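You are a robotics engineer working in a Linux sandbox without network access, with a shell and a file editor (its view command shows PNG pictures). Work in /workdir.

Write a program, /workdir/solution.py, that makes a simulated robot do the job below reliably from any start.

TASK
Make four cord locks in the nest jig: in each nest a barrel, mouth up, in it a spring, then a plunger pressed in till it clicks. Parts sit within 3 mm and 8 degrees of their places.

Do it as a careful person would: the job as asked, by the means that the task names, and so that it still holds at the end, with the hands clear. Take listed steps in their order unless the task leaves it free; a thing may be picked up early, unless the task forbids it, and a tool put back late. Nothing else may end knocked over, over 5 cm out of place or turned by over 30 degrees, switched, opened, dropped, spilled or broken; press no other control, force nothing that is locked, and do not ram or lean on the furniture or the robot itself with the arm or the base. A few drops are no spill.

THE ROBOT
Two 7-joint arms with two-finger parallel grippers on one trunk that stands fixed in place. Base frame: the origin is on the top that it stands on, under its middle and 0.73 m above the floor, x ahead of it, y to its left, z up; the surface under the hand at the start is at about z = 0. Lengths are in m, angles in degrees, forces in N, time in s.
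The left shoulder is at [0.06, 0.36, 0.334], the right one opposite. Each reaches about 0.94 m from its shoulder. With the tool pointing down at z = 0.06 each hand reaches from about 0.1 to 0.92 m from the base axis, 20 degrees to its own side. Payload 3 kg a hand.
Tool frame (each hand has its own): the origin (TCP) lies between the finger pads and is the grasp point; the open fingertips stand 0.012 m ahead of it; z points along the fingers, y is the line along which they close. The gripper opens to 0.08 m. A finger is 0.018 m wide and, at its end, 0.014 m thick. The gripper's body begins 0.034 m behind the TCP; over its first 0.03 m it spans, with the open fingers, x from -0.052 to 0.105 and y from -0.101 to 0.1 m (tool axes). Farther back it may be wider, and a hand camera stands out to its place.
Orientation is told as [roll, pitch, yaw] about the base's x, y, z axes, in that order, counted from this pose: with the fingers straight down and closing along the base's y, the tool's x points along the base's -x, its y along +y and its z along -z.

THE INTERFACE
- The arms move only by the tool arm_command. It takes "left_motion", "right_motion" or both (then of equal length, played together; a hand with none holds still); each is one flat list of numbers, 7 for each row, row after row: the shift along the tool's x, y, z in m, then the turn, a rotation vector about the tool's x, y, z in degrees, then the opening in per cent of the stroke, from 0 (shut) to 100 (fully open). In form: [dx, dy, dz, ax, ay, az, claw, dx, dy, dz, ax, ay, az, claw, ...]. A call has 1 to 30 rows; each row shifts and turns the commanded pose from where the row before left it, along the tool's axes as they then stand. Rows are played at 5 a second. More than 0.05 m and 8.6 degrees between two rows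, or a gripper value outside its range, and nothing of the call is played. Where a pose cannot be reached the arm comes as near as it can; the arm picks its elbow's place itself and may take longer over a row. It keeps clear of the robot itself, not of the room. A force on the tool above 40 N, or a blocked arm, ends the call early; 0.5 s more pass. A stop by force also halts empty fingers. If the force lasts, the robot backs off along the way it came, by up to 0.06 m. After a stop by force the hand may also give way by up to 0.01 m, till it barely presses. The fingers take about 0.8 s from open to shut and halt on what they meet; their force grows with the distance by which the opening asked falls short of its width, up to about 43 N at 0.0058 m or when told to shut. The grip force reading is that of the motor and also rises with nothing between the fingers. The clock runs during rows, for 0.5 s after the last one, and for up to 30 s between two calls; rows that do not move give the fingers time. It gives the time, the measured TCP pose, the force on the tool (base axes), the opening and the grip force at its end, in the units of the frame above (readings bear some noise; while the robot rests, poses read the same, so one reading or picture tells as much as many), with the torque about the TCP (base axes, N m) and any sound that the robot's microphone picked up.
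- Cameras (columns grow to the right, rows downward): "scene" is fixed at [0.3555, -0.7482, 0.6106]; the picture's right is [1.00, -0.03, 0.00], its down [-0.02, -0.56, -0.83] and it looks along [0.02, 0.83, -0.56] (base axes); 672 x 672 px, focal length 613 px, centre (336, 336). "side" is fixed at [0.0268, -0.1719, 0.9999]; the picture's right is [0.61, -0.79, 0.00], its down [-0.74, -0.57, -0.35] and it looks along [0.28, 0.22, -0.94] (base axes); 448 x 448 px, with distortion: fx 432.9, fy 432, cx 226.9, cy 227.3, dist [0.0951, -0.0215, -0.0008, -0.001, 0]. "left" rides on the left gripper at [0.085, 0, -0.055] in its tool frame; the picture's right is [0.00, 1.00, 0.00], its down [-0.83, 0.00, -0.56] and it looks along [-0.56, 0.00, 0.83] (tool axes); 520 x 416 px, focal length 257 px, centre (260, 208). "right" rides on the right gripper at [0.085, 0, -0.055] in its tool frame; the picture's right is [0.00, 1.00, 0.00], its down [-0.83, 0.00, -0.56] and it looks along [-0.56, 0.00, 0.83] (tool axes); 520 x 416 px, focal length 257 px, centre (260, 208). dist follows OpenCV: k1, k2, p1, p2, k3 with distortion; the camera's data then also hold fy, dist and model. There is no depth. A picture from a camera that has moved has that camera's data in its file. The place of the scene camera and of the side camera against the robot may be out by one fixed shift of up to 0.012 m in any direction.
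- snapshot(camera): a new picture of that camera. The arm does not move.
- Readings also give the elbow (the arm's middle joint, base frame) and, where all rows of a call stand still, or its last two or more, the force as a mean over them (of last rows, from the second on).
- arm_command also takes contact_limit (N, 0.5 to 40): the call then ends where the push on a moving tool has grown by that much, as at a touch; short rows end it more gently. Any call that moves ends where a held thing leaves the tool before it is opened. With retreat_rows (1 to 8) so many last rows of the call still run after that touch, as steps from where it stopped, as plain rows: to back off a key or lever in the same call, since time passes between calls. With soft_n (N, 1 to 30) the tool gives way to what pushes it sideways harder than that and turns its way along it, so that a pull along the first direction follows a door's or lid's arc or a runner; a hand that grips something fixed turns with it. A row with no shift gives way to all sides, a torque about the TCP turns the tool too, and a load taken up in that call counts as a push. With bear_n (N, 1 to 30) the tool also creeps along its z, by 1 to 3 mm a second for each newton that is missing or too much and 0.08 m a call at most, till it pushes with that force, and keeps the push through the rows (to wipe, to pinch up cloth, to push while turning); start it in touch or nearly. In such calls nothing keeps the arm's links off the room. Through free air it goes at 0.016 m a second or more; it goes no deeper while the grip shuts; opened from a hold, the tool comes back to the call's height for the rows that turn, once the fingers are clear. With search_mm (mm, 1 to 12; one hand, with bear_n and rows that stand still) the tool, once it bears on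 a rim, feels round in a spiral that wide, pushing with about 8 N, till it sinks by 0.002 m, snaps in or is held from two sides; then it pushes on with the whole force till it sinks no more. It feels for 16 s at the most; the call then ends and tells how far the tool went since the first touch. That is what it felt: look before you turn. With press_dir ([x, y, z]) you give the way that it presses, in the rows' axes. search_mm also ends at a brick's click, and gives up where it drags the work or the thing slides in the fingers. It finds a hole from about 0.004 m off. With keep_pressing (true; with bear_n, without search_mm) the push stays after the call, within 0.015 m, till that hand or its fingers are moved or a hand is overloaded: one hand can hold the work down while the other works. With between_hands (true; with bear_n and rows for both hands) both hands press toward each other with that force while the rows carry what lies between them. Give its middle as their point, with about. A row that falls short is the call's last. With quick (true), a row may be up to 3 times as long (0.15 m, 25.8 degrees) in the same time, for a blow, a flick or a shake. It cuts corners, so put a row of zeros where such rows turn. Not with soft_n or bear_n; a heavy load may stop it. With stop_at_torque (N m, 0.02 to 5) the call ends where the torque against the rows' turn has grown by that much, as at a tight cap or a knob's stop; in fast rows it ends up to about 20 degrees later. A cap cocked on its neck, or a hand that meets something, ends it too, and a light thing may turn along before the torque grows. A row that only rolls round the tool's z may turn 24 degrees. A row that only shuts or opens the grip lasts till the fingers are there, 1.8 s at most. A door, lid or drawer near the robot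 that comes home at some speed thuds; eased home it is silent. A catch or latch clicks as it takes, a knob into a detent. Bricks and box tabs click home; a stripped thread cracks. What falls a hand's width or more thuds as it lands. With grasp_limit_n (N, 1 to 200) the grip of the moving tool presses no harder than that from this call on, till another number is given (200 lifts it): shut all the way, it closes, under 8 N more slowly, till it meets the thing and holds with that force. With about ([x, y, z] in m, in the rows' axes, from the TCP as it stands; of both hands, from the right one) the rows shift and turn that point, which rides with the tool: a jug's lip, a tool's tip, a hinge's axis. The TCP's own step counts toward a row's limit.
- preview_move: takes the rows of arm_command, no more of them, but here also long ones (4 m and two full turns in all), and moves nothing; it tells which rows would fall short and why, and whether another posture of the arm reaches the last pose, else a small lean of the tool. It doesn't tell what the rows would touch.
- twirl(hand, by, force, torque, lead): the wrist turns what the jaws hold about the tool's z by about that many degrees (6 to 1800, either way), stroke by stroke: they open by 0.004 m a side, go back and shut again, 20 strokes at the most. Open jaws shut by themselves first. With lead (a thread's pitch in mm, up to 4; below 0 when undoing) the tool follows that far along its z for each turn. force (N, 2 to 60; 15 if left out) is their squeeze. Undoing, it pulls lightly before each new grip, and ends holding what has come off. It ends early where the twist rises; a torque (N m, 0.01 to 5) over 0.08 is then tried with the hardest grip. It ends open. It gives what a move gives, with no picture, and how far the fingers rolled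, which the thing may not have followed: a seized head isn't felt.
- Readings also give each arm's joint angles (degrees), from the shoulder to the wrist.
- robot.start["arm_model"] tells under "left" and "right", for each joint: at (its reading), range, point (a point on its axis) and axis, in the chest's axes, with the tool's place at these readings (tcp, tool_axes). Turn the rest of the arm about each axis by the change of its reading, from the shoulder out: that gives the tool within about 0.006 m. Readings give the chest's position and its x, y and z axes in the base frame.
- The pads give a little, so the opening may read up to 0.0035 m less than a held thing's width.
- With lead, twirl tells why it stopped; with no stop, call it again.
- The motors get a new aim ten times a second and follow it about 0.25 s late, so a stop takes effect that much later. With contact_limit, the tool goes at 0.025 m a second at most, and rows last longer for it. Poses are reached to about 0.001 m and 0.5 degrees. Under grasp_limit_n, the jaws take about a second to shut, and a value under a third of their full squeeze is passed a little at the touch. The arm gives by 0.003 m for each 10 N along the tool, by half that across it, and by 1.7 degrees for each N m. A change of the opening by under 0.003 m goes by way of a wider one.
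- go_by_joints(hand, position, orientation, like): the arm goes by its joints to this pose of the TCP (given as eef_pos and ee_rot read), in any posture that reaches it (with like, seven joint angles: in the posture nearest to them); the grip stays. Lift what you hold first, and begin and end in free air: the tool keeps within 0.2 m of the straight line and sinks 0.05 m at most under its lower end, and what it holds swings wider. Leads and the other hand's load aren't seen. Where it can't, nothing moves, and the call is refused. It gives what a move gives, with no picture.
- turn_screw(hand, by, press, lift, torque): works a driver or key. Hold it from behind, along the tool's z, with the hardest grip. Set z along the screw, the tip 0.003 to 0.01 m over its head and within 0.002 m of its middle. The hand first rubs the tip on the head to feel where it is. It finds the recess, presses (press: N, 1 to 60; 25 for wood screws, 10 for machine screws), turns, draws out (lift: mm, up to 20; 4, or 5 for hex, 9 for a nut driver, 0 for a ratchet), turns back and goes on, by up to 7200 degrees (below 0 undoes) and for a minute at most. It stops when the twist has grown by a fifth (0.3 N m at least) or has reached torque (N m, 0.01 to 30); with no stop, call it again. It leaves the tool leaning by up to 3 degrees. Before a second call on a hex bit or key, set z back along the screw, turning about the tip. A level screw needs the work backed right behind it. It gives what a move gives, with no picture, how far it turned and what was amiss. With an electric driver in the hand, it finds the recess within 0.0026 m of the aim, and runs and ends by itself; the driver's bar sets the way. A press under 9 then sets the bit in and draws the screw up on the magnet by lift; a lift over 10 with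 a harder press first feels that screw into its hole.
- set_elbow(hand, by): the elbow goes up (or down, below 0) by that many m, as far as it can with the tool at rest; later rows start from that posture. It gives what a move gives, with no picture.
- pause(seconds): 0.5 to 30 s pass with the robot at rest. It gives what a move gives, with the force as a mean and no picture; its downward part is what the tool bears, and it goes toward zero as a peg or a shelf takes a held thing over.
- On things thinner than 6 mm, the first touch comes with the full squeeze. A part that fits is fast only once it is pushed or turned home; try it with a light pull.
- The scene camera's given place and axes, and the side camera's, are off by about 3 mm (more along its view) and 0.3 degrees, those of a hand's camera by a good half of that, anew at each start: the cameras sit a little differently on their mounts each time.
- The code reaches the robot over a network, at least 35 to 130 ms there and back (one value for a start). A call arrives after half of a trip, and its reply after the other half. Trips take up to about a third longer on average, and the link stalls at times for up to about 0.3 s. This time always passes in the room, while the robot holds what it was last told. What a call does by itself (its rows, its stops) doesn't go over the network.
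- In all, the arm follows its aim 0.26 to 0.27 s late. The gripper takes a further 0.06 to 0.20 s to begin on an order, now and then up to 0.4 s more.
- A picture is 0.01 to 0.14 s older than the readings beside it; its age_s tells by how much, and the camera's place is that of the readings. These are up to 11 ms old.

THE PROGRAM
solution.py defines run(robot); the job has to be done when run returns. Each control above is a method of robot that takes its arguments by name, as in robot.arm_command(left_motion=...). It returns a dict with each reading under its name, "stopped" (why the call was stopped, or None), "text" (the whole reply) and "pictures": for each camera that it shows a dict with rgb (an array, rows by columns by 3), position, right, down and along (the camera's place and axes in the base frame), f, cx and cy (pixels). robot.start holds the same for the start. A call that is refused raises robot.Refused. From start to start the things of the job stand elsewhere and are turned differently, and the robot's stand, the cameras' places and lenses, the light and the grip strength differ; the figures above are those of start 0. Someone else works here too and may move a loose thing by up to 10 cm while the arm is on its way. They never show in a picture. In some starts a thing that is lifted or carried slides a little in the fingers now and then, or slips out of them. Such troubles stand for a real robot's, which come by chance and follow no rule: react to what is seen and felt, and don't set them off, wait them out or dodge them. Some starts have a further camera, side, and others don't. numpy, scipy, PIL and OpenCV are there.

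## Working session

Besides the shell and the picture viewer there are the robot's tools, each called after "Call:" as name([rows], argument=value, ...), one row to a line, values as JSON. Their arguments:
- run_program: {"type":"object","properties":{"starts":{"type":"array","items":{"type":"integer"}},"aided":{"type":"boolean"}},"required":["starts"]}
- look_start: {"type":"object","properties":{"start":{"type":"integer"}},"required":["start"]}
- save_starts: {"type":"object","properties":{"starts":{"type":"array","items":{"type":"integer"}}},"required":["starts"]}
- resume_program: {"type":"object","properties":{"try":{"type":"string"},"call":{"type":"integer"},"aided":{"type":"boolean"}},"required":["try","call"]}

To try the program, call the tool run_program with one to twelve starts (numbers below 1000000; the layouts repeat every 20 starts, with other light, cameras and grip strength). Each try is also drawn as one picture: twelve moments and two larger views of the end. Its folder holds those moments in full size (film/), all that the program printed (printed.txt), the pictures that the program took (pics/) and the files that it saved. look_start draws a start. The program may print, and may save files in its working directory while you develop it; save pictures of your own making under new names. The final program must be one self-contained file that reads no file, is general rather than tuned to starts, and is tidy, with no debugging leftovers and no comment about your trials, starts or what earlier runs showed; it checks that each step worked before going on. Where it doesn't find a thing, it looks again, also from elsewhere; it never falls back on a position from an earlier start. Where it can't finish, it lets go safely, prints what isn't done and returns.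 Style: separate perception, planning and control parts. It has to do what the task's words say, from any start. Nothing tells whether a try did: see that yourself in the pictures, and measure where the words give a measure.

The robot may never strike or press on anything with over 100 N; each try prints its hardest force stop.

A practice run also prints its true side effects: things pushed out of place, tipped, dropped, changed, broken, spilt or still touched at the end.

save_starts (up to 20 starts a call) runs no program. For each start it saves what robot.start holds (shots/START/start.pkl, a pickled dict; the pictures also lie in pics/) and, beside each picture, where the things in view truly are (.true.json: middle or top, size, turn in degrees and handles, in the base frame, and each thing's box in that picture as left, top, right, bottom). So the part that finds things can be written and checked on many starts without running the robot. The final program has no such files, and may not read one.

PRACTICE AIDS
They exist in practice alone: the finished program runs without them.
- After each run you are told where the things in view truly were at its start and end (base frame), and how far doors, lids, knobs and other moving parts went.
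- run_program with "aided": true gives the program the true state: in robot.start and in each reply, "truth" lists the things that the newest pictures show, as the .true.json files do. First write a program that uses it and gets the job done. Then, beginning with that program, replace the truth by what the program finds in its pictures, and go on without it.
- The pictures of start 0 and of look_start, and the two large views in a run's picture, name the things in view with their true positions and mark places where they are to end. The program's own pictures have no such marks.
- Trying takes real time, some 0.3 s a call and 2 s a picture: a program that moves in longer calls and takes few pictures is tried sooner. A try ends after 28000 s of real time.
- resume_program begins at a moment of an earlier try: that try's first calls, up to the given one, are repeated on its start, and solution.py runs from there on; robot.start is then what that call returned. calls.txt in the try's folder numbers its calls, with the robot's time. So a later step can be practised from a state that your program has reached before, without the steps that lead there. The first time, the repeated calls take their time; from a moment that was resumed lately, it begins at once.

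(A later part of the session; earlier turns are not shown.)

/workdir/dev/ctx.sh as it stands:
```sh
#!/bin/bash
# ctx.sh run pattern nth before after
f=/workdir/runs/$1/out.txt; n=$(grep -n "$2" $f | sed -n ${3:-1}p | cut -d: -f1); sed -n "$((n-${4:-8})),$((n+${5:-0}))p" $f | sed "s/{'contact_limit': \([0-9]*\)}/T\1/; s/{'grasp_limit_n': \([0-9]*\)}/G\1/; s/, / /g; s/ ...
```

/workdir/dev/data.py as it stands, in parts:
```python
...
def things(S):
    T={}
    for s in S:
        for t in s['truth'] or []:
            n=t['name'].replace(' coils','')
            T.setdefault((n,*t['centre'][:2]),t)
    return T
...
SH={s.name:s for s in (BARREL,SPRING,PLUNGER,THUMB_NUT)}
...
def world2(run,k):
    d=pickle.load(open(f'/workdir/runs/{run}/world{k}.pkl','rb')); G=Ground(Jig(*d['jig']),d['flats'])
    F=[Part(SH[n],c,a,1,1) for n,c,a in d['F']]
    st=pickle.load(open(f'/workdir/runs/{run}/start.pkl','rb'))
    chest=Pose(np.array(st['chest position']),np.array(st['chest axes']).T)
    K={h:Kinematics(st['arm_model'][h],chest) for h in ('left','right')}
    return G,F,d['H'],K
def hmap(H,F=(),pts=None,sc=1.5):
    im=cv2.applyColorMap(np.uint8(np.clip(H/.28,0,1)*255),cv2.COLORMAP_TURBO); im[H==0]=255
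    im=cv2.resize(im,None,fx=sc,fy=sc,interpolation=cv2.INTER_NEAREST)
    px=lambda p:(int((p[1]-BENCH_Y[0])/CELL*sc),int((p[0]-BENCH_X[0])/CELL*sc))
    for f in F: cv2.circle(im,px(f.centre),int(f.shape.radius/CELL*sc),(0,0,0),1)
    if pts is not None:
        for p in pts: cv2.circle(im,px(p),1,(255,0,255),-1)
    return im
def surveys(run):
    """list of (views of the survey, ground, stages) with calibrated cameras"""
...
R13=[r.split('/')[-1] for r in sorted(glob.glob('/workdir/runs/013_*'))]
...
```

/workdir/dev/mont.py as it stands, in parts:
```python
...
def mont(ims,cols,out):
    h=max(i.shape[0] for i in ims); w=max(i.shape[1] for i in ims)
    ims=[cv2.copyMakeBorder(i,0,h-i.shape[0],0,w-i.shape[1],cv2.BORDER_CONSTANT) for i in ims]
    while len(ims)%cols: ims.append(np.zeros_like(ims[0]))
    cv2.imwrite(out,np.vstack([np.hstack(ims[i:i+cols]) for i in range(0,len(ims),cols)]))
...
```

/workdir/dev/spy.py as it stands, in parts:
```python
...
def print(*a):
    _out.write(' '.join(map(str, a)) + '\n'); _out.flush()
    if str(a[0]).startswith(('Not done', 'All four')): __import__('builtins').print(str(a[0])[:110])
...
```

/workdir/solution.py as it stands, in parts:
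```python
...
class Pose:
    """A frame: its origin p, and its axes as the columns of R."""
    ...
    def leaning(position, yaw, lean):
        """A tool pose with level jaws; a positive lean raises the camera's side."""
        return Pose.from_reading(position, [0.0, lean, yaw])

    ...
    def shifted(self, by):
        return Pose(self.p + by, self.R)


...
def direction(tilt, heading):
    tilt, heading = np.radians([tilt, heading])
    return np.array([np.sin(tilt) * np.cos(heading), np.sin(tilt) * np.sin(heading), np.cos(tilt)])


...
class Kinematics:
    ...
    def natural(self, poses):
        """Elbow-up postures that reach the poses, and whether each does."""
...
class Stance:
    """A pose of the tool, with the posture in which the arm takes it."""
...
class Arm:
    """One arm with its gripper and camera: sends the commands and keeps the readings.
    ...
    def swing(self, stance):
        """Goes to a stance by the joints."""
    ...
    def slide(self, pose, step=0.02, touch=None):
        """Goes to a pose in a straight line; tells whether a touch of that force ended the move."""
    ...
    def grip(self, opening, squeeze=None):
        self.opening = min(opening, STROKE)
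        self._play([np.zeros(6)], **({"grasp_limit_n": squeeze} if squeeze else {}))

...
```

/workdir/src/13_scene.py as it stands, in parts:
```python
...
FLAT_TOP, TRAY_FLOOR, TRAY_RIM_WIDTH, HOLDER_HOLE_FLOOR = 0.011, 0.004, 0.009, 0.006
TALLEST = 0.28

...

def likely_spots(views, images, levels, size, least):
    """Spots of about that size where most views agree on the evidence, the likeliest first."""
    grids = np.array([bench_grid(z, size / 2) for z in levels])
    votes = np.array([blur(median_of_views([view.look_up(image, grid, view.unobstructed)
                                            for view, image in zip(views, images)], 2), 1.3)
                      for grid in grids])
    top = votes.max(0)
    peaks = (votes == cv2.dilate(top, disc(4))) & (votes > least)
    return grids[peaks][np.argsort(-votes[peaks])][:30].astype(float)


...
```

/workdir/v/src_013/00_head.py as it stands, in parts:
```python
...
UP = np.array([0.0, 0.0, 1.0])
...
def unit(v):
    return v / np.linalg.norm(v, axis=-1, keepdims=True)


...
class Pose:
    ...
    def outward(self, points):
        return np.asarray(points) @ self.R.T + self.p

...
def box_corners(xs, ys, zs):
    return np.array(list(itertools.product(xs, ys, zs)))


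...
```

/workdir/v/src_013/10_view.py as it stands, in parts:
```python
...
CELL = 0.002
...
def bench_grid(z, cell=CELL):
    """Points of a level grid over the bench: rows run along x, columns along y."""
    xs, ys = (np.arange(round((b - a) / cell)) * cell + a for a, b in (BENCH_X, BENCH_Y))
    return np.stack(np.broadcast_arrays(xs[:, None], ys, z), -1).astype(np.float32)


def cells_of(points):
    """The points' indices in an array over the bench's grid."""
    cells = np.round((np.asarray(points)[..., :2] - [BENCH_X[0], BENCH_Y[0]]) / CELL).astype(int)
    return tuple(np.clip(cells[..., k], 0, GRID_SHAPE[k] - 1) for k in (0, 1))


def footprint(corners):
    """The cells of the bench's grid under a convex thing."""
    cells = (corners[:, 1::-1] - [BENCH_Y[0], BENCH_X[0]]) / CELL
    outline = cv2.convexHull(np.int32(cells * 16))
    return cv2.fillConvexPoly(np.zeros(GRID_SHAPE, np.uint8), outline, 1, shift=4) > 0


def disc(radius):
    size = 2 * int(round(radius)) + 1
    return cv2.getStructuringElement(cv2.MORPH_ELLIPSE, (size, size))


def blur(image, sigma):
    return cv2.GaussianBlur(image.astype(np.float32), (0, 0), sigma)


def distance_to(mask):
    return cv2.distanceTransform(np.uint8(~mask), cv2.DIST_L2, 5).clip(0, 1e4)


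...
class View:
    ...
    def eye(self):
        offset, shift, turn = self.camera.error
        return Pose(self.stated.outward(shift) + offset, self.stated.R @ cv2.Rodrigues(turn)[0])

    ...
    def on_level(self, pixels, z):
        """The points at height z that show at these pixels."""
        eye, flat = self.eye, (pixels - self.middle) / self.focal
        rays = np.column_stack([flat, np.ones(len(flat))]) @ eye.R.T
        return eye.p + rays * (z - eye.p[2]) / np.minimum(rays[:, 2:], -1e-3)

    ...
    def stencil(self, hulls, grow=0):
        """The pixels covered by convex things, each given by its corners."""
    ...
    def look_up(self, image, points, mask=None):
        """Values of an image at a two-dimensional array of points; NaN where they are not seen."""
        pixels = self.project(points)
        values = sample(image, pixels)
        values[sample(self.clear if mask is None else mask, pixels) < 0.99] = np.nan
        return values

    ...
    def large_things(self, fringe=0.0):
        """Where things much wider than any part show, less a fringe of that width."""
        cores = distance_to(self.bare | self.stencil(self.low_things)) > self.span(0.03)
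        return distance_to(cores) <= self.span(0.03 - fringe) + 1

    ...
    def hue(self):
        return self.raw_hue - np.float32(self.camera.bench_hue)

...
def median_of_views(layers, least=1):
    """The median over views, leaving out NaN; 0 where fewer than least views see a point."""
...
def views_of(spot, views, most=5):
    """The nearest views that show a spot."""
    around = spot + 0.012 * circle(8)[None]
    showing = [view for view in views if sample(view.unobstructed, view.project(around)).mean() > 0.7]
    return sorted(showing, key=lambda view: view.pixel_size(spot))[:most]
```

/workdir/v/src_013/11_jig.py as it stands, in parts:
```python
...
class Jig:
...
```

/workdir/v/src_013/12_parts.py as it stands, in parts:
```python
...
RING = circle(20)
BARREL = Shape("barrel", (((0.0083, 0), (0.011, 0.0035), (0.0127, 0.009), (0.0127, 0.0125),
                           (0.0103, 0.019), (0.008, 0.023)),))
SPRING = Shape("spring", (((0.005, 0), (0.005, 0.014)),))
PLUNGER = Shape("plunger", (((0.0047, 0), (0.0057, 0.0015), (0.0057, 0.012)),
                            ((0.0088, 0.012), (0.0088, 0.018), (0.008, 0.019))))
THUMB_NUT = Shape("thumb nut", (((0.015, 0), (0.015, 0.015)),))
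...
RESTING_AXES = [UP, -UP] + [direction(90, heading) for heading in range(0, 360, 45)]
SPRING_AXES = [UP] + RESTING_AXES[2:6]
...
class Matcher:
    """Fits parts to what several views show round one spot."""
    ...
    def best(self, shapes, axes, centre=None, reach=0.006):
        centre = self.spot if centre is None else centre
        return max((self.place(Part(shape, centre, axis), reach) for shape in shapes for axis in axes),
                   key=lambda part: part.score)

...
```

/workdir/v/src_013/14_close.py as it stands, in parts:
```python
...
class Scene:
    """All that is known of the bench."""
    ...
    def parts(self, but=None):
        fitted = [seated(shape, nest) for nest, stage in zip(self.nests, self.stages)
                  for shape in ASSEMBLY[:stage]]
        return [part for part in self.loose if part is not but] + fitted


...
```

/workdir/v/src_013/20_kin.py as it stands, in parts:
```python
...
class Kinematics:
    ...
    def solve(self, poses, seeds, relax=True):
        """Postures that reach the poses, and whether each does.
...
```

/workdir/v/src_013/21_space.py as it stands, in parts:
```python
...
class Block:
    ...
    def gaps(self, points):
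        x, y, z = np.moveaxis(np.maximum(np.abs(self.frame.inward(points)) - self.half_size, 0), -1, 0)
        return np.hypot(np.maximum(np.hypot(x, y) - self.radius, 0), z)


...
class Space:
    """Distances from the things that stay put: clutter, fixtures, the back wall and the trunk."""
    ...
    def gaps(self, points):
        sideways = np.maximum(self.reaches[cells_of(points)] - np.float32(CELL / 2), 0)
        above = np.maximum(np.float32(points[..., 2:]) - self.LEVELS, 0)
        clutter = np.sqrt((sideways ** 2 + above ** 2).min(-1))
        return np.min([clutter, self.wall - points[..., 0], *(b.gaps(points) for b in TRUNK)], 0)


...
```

View /workdir/v/a.png

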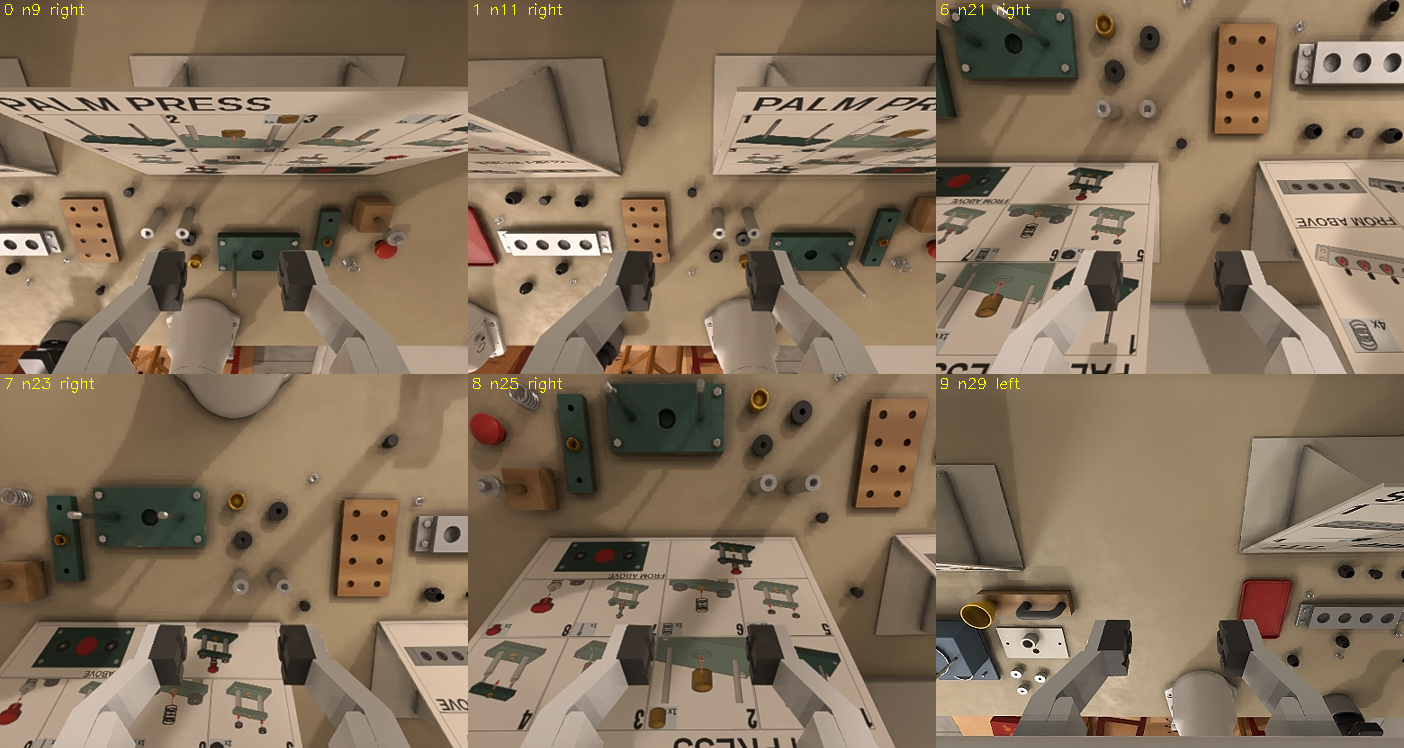

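```bash
cd /workdir/dev && cat > t44.py <<'EOF'
from data import *
V,G,st,S=surveys('013_start102')[0]
def tri(obs):
    A=np.zeros((3,3));b=np.zeros(3)
    for k,p in obs:
        v=V[k]; d=unit(v.eye.R@np.r_[(np.array(p)/.9-v.middle)/v.focal,1]); M=np.eye(3)-np.outer(d,d); A+=M; b+=M@v.eye.p
    return np.linalg.solve(A,b)
print(tri([(0,(235,296)),(1,(866-468,297)),(7,(72,515-374))]))
print(tri([(8,(701-468,382-374)),(7,(164,515-374))]))
print([ (t['name'],t.get('centre'),t.get('size')) for t in things(S).values() if 'press' in t['name'] or 'post' in t['name'] or 'rod' in t['name']])
EOF
python3 t44.py
```

```text
[ 0.3104 -0.4789  0.1683]
[ 0.2805 -0.4382  0.1179]
[('palm press leaflet', [0.554, -0.49, 0.133], [0.42, 0.193, 0.265]), ('green press bridge', [0.315, -0.63, 0.012], [0.136, 0.036, 0.024])]
```

```bash
cd /workdir/dev && sed -i '/^print/d' t44.py && cat >> t44.py <<'EOF'
print(tri([(0,(235,296)),(7,(164,515-374))]),tri([(1,(866-468,297)),(7,(72,515-374))]))
g=bench_grid(.015); h=median_of_views([v.look_up(v.hue,g) for v in V[:18]],2)
m=h[...,1]<-.25; l,n=ndimage.label(m)
for i in range(1,n+1):
    if (l==i).sum()>50: print(cv2.minAreaRect(g[l==i][:,:2].copy()),np.median(h[l==i],0))
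EOF
python3 t44.py
```

```text
[ 0.2804 -0.4389  0.1227] [ 0.2816 -0.5363  0.1264]
((0.28200000524520874, -0.48899999260902405), (0.17399996519088745, 0.08799999952316284), 90.0) [ 0.0712 -0.3702]
((0.31599998474121094, -0.6130000352859497), (0.013999998569488525, 0.13199999928474426), 90.0) [ 0.0319 -0.3268]
((0.4749999940395355, -0.5820000171661377), (0.07599997520446777, 0.013999998569488525), 90.0) [ 0.0289 -0.3156]
```

```bash
cd /workdir && python3 - <<'EOF'
p='src/13_scene.py'; s=open(p).read()
a=s.index('def likely_spots'); 
s=s[:a]+'''def likely_spots(views, images, clutter, levels, size):
    """Spots of about that size, off the clutter, where most views agree on the evidence."""
    grids = np.array([bench_grid(z, size / 2) for z in levels])
    votes = np.array([blur(median_of_views([view.look_up(image, grid, view.unobstructed)
                                            for view, image in zip(views, images)], 2), 1.3)
                      for grid in grids])
    cluttered = (distance_to(clutter < 0.02) * CELL > 0.025) & ~footprint(0.14 * RING)
    votes *= (footprint(WORK_AREA) & ~cluttered)[cells_of(grids)]
    labels, count = ndimage.label((votes == cv2.dilate(votes.max(0), disc(4))) & (votes > 0.1))
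    peaks = ndimage.maximum_position(votes, labels, range(1, count + 1))
    return [grids[peak].astype(float) for peak in sorted(peaks, key=lambda peak: -votes[peak])[:40]]


def find_parts(views, scene):
    """The parts that a scene does not hold yet, and the thumb nuts that look like them."""
    found = []
    for shapes, axes, evidence, levels, size in (
            ((BARREL, PLUNGER, THUMB_NUT), RESTING_AXES, "plastic", (0.011, 0.02, 0.03, 0.04), 0.006),
            ((SPRING,), SPRING_AXES, "wire", (0.007, 0.014, 0.021), 0.004)):
        known = [hull for part in scene.parts() + found for hull in part.hulls]
        images = [np.where(view.stencil(known, grow=2), np.float32(-0.2), getattr(view, evidence))
                  for view in views]
        for spot in likely_spots(views, images, scene.clutter, levels, size):
            others, showing = scene.parts() + found, views_of(spot, views)
            if len(showing) < 2 or any(np.linalg.norm(spot - p.centre) < p.shape.radius for p in others):
                continue
            matcher = Matcher(showing, spot, scene.ground, others)
            part = max((matcher.best([shape], [UP] if shape is THUMB_NUT else axes) for shape in shapes),
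                       key=lambda p: p.score)
            if part.convincing:
                found.append(part)
    return found


def carve_heights(views, parts):
    """An upper bound on the height of all but these parts, for each cell of the bench's grid.

    A point is free where views see the bench, or a known low thing, through it.
    """
    hulls = [hull for part in parts for hull in part.hulls]
    masks = []
    for view in views:
        unknown = ~(view.bare | view.stencil([*view.low_things, *hulls], grow=3))
        masks.append(np.dstack([view.bare, unknown, unknown & ~view.large_things()]))
    heights, standing, beside = np.float32(0), True, False
    for z in np.arange(0.01, TALLEST, 0.01):
        grid = bench_grid(z, 2 * CELL) + np.float32([CELL / 2, CELL / 2, 0])
        looks = np.array([view.look_up(mask, grid) for view, mask in zip(views, masks)])
        seen = np.isfinite(looks[..., 0]).sum(0)
        bare, unknown, narrow = (looks > [0.8, 0.2, 0.2]).sum(0).transpose(2, 0, 1)
        standing = (standing | beside & (seen >= 3)) & (unknown >= 0.8 * seen)
        if z < 0.12:
            # Shiny things mirror the bench in their sides and show only their tops.
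            standing |= (narrow >= 3) & (bare <= 0.2 * unknown) & (unknown >= 0.5 * seen)
        heights = np.where(standing, np.float32(z + 0.005), heights)
        # A thing may lean out over its own foot.
        beside = (distance_to(standing) <= 3) & (heights > 0) & (z > 0.08)
    return ndimage.grey_opening(heights, 2).repeat(2, 0).repeat(2, 1)


def map_clutter(views, parts):
    """The clutter's heights. The green press base carries rods that are too thin to be made out."""
    grid = bench_grid(0.015)
    green = median_of_views([view.look_up(view.hue[..., 1], grid) for view in views], 2) < -0.25
    middle = distance_to(distance_to(green) * CELL > 0.014) * CELL > 0.04
    return np.maximum(carve_heights(views, parts), np.float32(PRESS_ROD_TOP) * middle)
'''
s=s.replace('TALLEST = 0.28','PRESS_ROD_TOP, TALLEST = 0.14, 0.28\nWORK_AREA = box_corners((0.02, 0.7), (-0.54, 0.52), (0.0,))')
open(p,'w').write(s)
EOF
cd dev && cat > t42.py <<'EOF'
from data import *
ims=[]
for run in sys.argv[1:]:
    V,G,st,S=surveys(run)[0]; _,F,H0,_=world2(run,1)
    H=map_clutter(V[:26],F); ims+=[hmap(H,F,sc=.8)]
mont(ims,3,'/workdir/v/a.png')
EOF
time python3 t42.py 013_start102 013_start118 013_start104 013_start109 013_start117 013_start111 013_start105 013_start114 012_start100 012_start103 012_start106 012_start107
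```

```text
Traceback (most recent call last):
  File "/workdir/dev/t42.py", line 4, in <module>
    V,G,st,S=surveys(run)[0]; _,F,H0,_=world2(run,1)
             ~~~~~~~^^^^^
  File "/workdir/dev/data.py", line 126, in surveys
    st=ast.literal_eval(next(x for x in lines[i:] if x.startswith('LOCKS'))[6:])
                        ~~~~^^^^^^^^^^^^^^^^^^^^^^^^^^^^^^^^^^^^^^^^^^^^^^^
StopIteration

real	0m39.237s
user	0m38.007s
sys	0m1.022s
```

View /workdir/v/a.png

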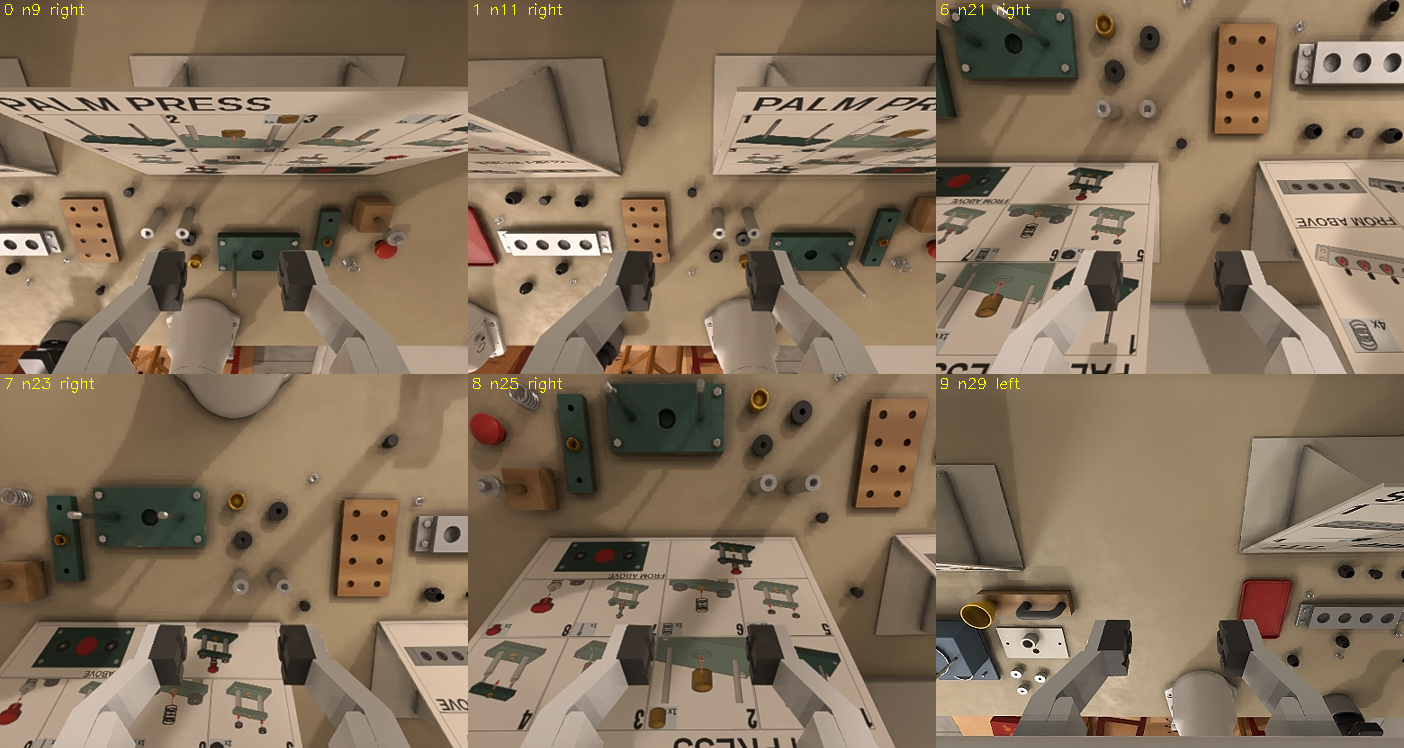

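```bash
cd /workdir/dev && sed -i "s/st=ast.literal_eval(next(x for x in lines\[i:\] if x.startswith('LOCKS'))\[6:\])/st=ast.literal_eval(next((x for x in lines[i:i+40] if x.startswith('LOCKS')),'LOCKS [0,0,0,0]')[6:])/" data.py && time python3 t42.py 013_start102 013_start118 013_start104 013_start109 013_start117 013_start111 013_start105 013_start114 && python3 -c "
import cv2; im=cv2.imread('/workdir/v/a.png'); print(im.shape)"
```

```text
(960, 1440, 3)
real	0m36.553s
user	0m35.423s
sys	0m1.055s
```

View /workdir/v/a.png

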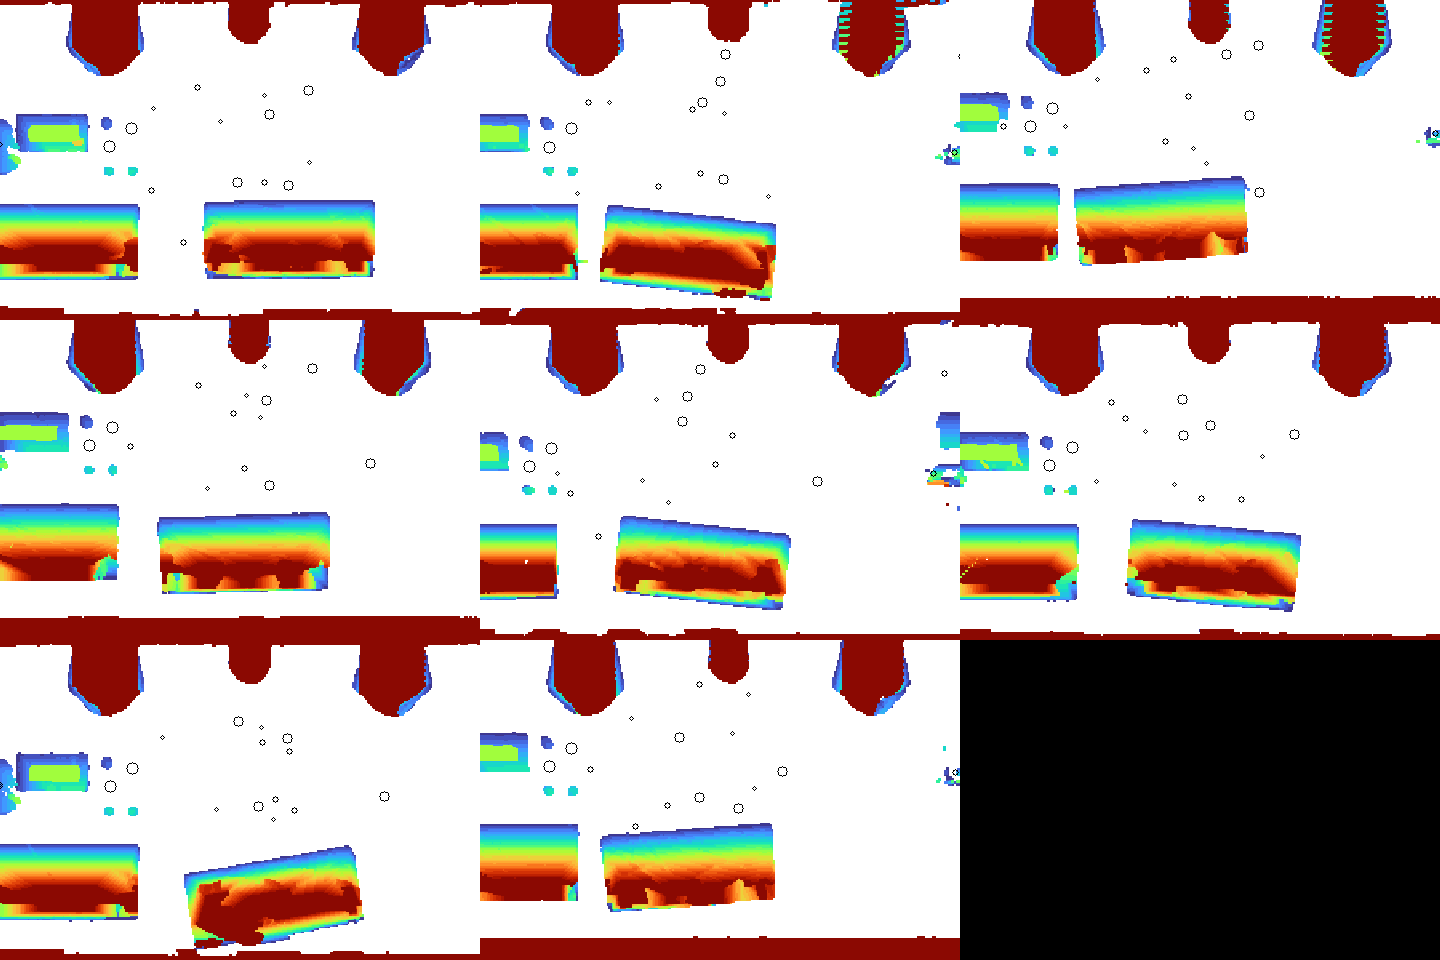

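```bash
cd /workdir/dev && cat exp3.py | head -40; bash ctx.sh 013_start104 "out of reach" 1 3 1 420; cat t19.py
```

```text
def run(robot):
    A={h:Arm(robot,h) for h in ('left','right')}
    def to(h,p,y,l):
        P=Pose.leaning(p,y,l); q,ok=A[h].kinematics.natural([P])
        try: A[h].swing(Stance(P,q[0])); return True
        except Setback as e: return False
    for h,s in (('left',1),('right',-1)):
        A[h].slide(A[h].aim.shifted([0,0,max(0,.33-A[h].aim.p[2])]))
        A[h].slide(Pose.leaning([.42,s*.52,.36],0,0),step=.045); to(h,[.42,s*.52,.36],0,0)
    a=A['left']
    def prev(d,n):
        r=robot.preview_move(left_motion=[float(x) for i in range(n) for x in (*(np.array(d)@a.aim.R),0,0,0,40)])
        print('PREVIEW',a.aim.p,a.aim.roll_pitch_yaw(),d,r['text'][:700])
    a.grip(.032)
    to('left',[.3,0,.3],0,0)
    for yaw,lean in ((180,-30),(180,0),(90,0),(0,0),(0,49)):
        to('left',[.26,0,.15],yaw,lean); prev([-.007,0,0],30)
        to('left',[.26,0,.08],yaw,lean); prev([-.007,0,0],30); 
        r=robot.preview_move(left_motion=[float(x) for d in [[0,0,-.06]]+[[-.007,0,0]]*29 for x in (*(np.array(d)@a.aim.R),0,0,0,40)]); print('LOW',r['text'][:700])
        to('left',[.26,0,.15],yaw,lean)
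    to('left',[.2,-.1,.2],-60,0)
    for z,yaw in ((.092,-60),(.22,-60),(.22,-100),(.22,-140),(.22,-172),(.15,-172),(.092,-172)):
        print('GO',z,yaw,to('left',[.113,-.147,z],yaw,0))
    prev([0,-.005,0],30)
 . 235 t339 l J [ 0 0 0 0 -2 0 1] -> [157.0 -247.0 92.2] [0.0 -23.9 -105.0] F [-0.6 -0.6 0.4] w 17.6 
 . 236 shot 76 left
relocate 1 [0.1 0.4 0. ] 0.64
 . 237 t341 l 5 x [ 2.5 -0. 49. ] T5 -> [154.0 -259.1 58.5] [-0.2 -24.0 -105.0] F [0.3 -0.4 0.2] w 17.6 ["left hand out of reach approached as far as the arm can: row 4 (row 4: the arm would meet the robot's body; short by 0.004 m and 0.0 degrees)"]
Setback: a pose was out of reach.
from data import *
for run in SURV2[int(sys.argv[1])::2]:
    G,F,sp,K=world(run); print(run,'wall',sp.wall); H=pickle.load(open(f'/workdir/v/w_{run}.pkl','rb'))['H']
    for f in F:
        if f.shape is THUMB_NUT or abs(f.centre[1])>.44: continue
        t=time.time(); rest=[g for g in F if g is f or g.shape is THUMB_NUT or ASSEMBLY.index(g.shape)>ASSEMBLY.index(f.shape)]
        for trim in (0,.004,.008):
          out=[]; sp2=Space(G,H,trim) if trim else sp
          for h,o in (('left','right'),('right','left')):
            N=Navigator(K[h],K[o],sp2,rest); P=park_stance(K[h])
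            if f.tilt<5: T=plan_transfer(N,P.posture,f,[nest_goal(G.jig.nests()[3],f.shape)],[0],trim>0)
            else: T=plan_transfer(N,P.posture,f,bench_goals(sp,rest,f.centre),[0,5,9,13] if f.tilt<110 else [98,105,112],trim>0)
            if not T: continue
            r1=N.route(P,T.pick.hover,.04); r2=N.route(T.pick.hover,T.put.hover,.03); vp=N.viewpoints(f.centre,P.posture,2,34)
            out.append((T.cost,'%s c%.1f l%d/%d x%.0f h%.2f r%s,%s v%d'%(h[0],T.cost,T.grip.lean,round(T.put.pose.roll_pitch_yaw()[1]),T.grip.pad_x*1e3,T.pick.hover.pose.p[2],r1 and len(r1),r2 and len(r2),len(vp))+(' %s'%T.goal.spot if f.tilt else '')))
          if out: break
        if not out or trim or f.tilt or 'None' in str(out) or min(out)[0]>3.3: print('  ',f.shape.name[0],f.centre[:2].round(2),round(f.tilt),trim,' | '.join(o[1] for o in out),'%.1fs'%(time.time()-t))
```

```bash
cd /workdir/dev && cat > t45.py <<'EOF'
from data import *
V,G,st,S=surveys('013_start102')[0]
def tri(obs):
    A=np.zeros((3,3));b=np.zeros(3)
    for k,p in obs:
        v=V[k]; d=unit(v.eye.R@np.r_[(np.array(p)/.9-v.middle)/v.focal,1]); M=np.eye(3)-np.outer(d,d); A+=M; b+=M@v.eye.p
    return np.linalg.solve(A,b)
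print(V[1].on_level(np.array([[737-468,87],[900-468,88]])/.9,.265), V[1].on_level(np.array([[714-468,175.]])/.9,.0))
EOF
python3 t45.py
```

```text
[[ 0.6101 -0.2801  0.265 ]
 [ 0.6096 -0.3711  0.265 ]] [[ 0.4526 -0.2827  0.    ]]
```

```bash
cd /workdir/dev && cat > t46.py <<'EOF'
from data import *
for run in (R13+['012_start100','012_start103','012_start106','012_start107','012_start108'])[int(sys.argv[1])::2]:
    V,G,st,S=surveys(run)[0]
    sc=Scene(G,None,[],[0]*4); sc.clutter=map_clutter(V[:18],[]); t=time.time(); F=find_parts(V[:26],sc); t=time.time()-t
    H=map_clutter(V[:26],F)
    pickle.dump(dict(jig=(G.jig.x,G.jig.y,G.jig.yaw),flats=G.flats,H=H,F=[(f.shape.name,f.centre,f.axis) for f in F]),open(f'/workdir/v/w_{run}.pkl','wb'))
    sp=Space(G,H); out=[]
    for th in things(S).values():
        if 'leaflet' in th['name'] and abs(th['centre'][1])<.7:
            fr=Jig(*th['centre'][:2],th['yaw']+90).frame
            pts=fr.outward([[-.0965+.153*u,y,.265*u] for u in np.linspace(0,1,28) for y in np.linspace(-.21,.21,85)])
            pts=pts[pts[:,1]>-.55]; g=sp.gaps(pts); k=g.argmax(); out.append('%.1f@%s'%(g[k]*1e3,pts[k].round(2)))
    print(run,out,[sum(f.shape is s for f in F) for s in SH.values()],'%.0fs'%t)
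EOF
(python3 t46.py 0 & python3 t46.py 1; wait)
```

```text
013_start104 ['1.0@[ 0.41 -0.55  0.  ]', '16.6@[0.55 0.01 0.26]'] [4, 4, 5, 2] 6s
013_start109 ['24.1@[ 0.56 -0.34  0.26]', '24.1@[0.58 0.2  0.26]'] [4, 4, 4, 2] 7s
013_start114 ['3.4@[ 0.56 -0.38  0.26]', '12.2@[0.56 0.02 0.26]'] [4, 4, 4, 2] 7s
013_start118 ['5.4@[ 0.58 -0.38  0.22]', '10.6@[0.66 0.1  0.26]'] [4, 4, 4, 2] 6s
012_start103 ['5.4@[ 0.54 -0.35  0.23]', '3.0@[0.43 0.11 0.  ]'] [4, 4, 4, 2] 8s
012_start107 ['1.0@[ 0.61 -0.4   0.26]', '6.2@[0.68 0.22 0.27]'] [4, 4, 4, 2] 7s
013_start102 ['1.0@[ 0.59 -0.31  0.23]', '5.0@[0.6  0.2  0.26]'] [4, 4, 4, 2] 6s
013_start105 ['1.0@[ 0.61 -0.54  0.26]', '14.6@[ 0.68 -0.13  0.26]'] [4, 4, 4, 2] 6s
013_start111 ['18.6@[ 0.61 -0.36  0.26]', '19.4@[ 0.58 -0.2   0.24]'] [4, 4, 4, 2] 6s
013_start117 ['1.9@[ 0.55 -0.43  0.17]', '9.0@[0.64 0.13 0.26]'] [4, 4, 5, 2] 6s
012_start100 ['1.0@[ 0.61 -0.4   0.26]', '3.0@[0.61 0.27 0.26]'] [4, 4, 4, 2] 7s
012_start106 ['1.0@[ 0.61 -0.4   0.26]', '11.8@[0.65 0.16 0.26]'] [4, 4, 4, 2] 7s
012_start108 ['1.0@[ 0.61 -0.4   0.26]', '5.4@[ 0.65 -0.22  0.26]'] [4, 4, 4, 2] 5s
```

```bash
cd /workdir && python3 - <<'EOF'
p='src/13_scene.py'; s=open(p).read()
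a=s.index('def map_clutter'); 
s=s[:a]+'''def map_clutter(views, parts):
    """The clutter's heights, with an allowance for what the views cannot make out."""
    heights, grid = carve_heights(views, parts), bench_grid(0.015)
    # Few views reach the tops of tall things, so these are widened and carried on to the rear.
    tops = heights * ((heights > 0.15) & (grid[..., 0] > 0.25))
    tops = cv2.dilate(tops, np.ones((15, 37)), anchor=(18, 14)) * (distance_to(heights > 0) * CELL < 0.005)
    # The green press base carries thin rods.
    green = median_of_views([view.look_up(view.hue[..., 1], grid) for view in views], 2) < -0.25
    rods = PRESS_ROD_TOP * (distance_to(distance_to(green) * CELL > 0.014) * CELL > 0.04)
    return np.float32(np.max([heights, tops, rods], 0))
'''
open(p,'w').write(s)
EOF
cd dev; (python3 t46.py 0 & python3 t46.py 1; wait)
cat > exp4.py <<'EOF'

def run(robot):
    import pickle
    pickle.dump({k: v for k, v in robot.start.items() if k != 'pictures'}, open('start.pkl', 'wb'))
    A={h:Arm(robot,h) for h in ('left','right')}; out=[]
    def to(h,p,y,l):
        P=Pose.leaning(p,y,l); q,ok=A[h].kinematics.natural([P])
        if not ok[0]: return False
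        try: A[h].swing(Stance(P,q[0])); return True
        except Setback as e: out.append(('refused',h,P.p,P.R,q[0],A[h].posture,str(e))); return False
    for h,s in (('left',1),('right',-1)):
        A[h].slide(A[h].aim.shifted([0,0,max(0,.33-A[h].aim.p[2])]))
        A[h].slide(Pose.leaning([.42,s*.52,.36],0,0),step=.045); to(h,[.42,s*.52,.36],0,0)
    for h,s in (('left',1),('right',-1)):
        a=A[h]; a.grip(.02); to(h,[.3,s*.05,.33],0,0)
        for yaw in list(range(0,181,30))+list(range(-30,-180,-30)):
            for lean in (-24,0,28):
                if not to(h,[.28,-.14,.2],yaw,lean): continue
                for c,bs in (([.06,-.36,.02],(0,45,85)),([0,0,.02],(-55,0,55))):
                    for b in bs:
                        d=direction(90,b); p0=c+.235*d
                        steps=[p0-a.aim.p]+[-.007*d]*29
                        r=robot.preview_move(**{h+'_motion':[float(x) for t in steps for x in (*(t@a.aim.R),0,0,0,25)]})
                        out.append(('prev',h,yaw,lean,p0,d,a.posture,r['text']))
        to(h,[.3,s*.05,.33],0,0); to(h,[.42,s*.52,.36],0,0)
    pickle.dump(out,open('probe.pkl','wb'))
EOF
cd ..; cat src/*.py dev/exp4.py > solution.py
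```

```text
013_start104 ['1.0@[ 0.41 -0.55  0.  ]', '3.0@[ 0.42 -0.33  0.  ]'] [4, 4, 5, 2] 6s
013_start109 ['3.0@[ 0.56 -0.33  0.26]', '1.0@[ 0.44 -0.14  0.  ]'] [4, 4, 4, 2] 8s
013_start114 ['1.0@[ 0.41 -0.55  0.  ]', '3.0@[ 0.43 -0.31  0.  ]'] [4, 4, 4, 2] 7s
013_start118 ['0.0@[ 0.46 -0.55  0.  ]', '1.0@[ 0.46 -0.3   0.  ]'] [4, 4, 4, 2] 6s
012_start103 ['1.0@[ 0.41 -0.55  0.  ]', '3.0@[0.43 0.11 0.  ]'] [4, 4, 4, 2] 8s
012_start107 ['0.0@[ 0.46 -0.55  0.  ]', '1.0@[0.54 0.25 0.02]'] [4, 4, 4, 2] 7s
013_start102 ['0.0@[ 0.46 -0.54  0.  ]', '3.0@[0.45 0.31 0.  ]'] [4, 4, 4, 2] 7s
013_start105 ['0.0@[ 0.46 -0.54  0.  ]', '3.0@[0.46 0.25 0.  ]'] [4, 4, 4, 2] 7s
013_start111 ['0.0@[ 0.46 -0.55  0.  ]', '3.0@[ 0.45 -0.17  0.  ]'] [4, 4, 4, 2] 6s
013_start117 ['0.0@[ 0.46 -0.55  0.  ]', '3.0@[0.49 0.15 0.  ]'] [4, 4, 5, 2] 5s
012_start100 ['0.0@[ 0.46 -0.55  0.  ]', '1.0@[ 0.47 -0.14  0.  ]'] [4, 4, 4, 2] 8s
012_start106 ['0.0@[ 0.46 -0.55  0.  ]', '3.0@[ 0.46 -0.17  0.  ]'] [4, 4, 4, 2] 7s
012_start108 ['0.0@[ 0.46 -0.55  0.  ]', '1.0@[0.49 0.2  0.  ]'] [4, 4, 4, 2] 5s
```

Call:
run_program(starts=[107], aided=true)

```text
start 107: the program ran to its end; ended at 153 s after 343 calls; force stops 0; side effects: none; picture: runs/014_start107/film.png
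truly, at the start (base frame, m): big ball barrel middle [0.23, 0.035, 0.012], turned -110.0 degrees; big ball barrel middle [0.409, -0.01, 0.012], turned 86.0 degrees; big ball barrel middle [0.384, 0.284, 0.012], turned 24.0 degrees; big ball barrel middle [0.213, -0.034, 0.012], turned 130.0 degrees; big plunger middle [0.374, -0.083, 0.01], turned 27.0 degrees; big plunger middle [0.404, 0.038, 0.01], turned -78.0 degrees; big plunger middle [0.131, -0.255, 0.01], turned -143.0 degrees; big plunger middle [0.483, -0.233, 0.01], turned 74.0 degrees; set of cord locks leaflet middle [0.585, 0.025, 0.133], turned -101.0 degrees; spacer sleeve middle [0.375, -0.34, 0.038], turned 90.0 degrees; spacer sleeve middle [0.375, -0.4, 0.038], turned 90.0 degrees; palm press leaflet middle [0.554, -0.54, 0.133], turned -90.0 degrees; short steel spring coils middle [0.376, -0.27, 0.01], slid to 0.0 (shut 0.0, open 0.007); black thumb nut middle [0.315, -0.395, 0.008], turned 90.0 degrees; black thumb nut middle [0.27, -0.34, 0.008], turned 90.0 degrees; spring and plunger holder middle [0.33, -0.195, 0.006], turned -90.0 degrees
truly, at the end (base frame, m): big ball barrel middle [0.23, 0.035, 0.012], turned -110.0 degrees; big ball barrel middle [0.409, -0.01, 0.012], turned 86.0 degrees; big ball barrel middle [0.384, 0.284, 0.012], turned 24.0 degrees; big ball barrel middle [0.213, -0.034, 0.012], turned 130.0 degrees; big plunger middle [0.374, -0.083, 0.01], turned 27.0 degrees; big plunger middle [0.404, 0.038, 0.01], turned -78.0 degrees; big plunger middle [0.131, -0.255, 0.01], turned -143.0 degrees; big plunger middle [0.483, -0.233, 0.01], turned 74.0 degrees; palm press leaflet middle [0.554, -0.54, 0.133], turned -90.0 degrees; spacer sleeve middle [0.375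, -0.4, 0.038], turned 90.0 degrees; spacer sleeve middle [0.375, -0.34, 0.038], turned 90.0 degrees; steel ram middle [0.38, -0.755, 0.057], turned 90.0 degrees; black thumb nut middle [0.315, -0.395, 0.008], turned 90.0 degrees; funnel and spout holder middle [0.335, 0.69, 0.009], turned -90.0 degrees; green press bridge middle [0.315, -0.68, 0.012], turned 0.0 degrees; brass nest die middle [0.255, -0.405, 0.01], turned 90.0 degrees
truly, parts that move: short steel spring coils slides from 0 (shut) to 7 (open) mm: 0 at the start, 0 to 0 on the way, 0 at the end
```

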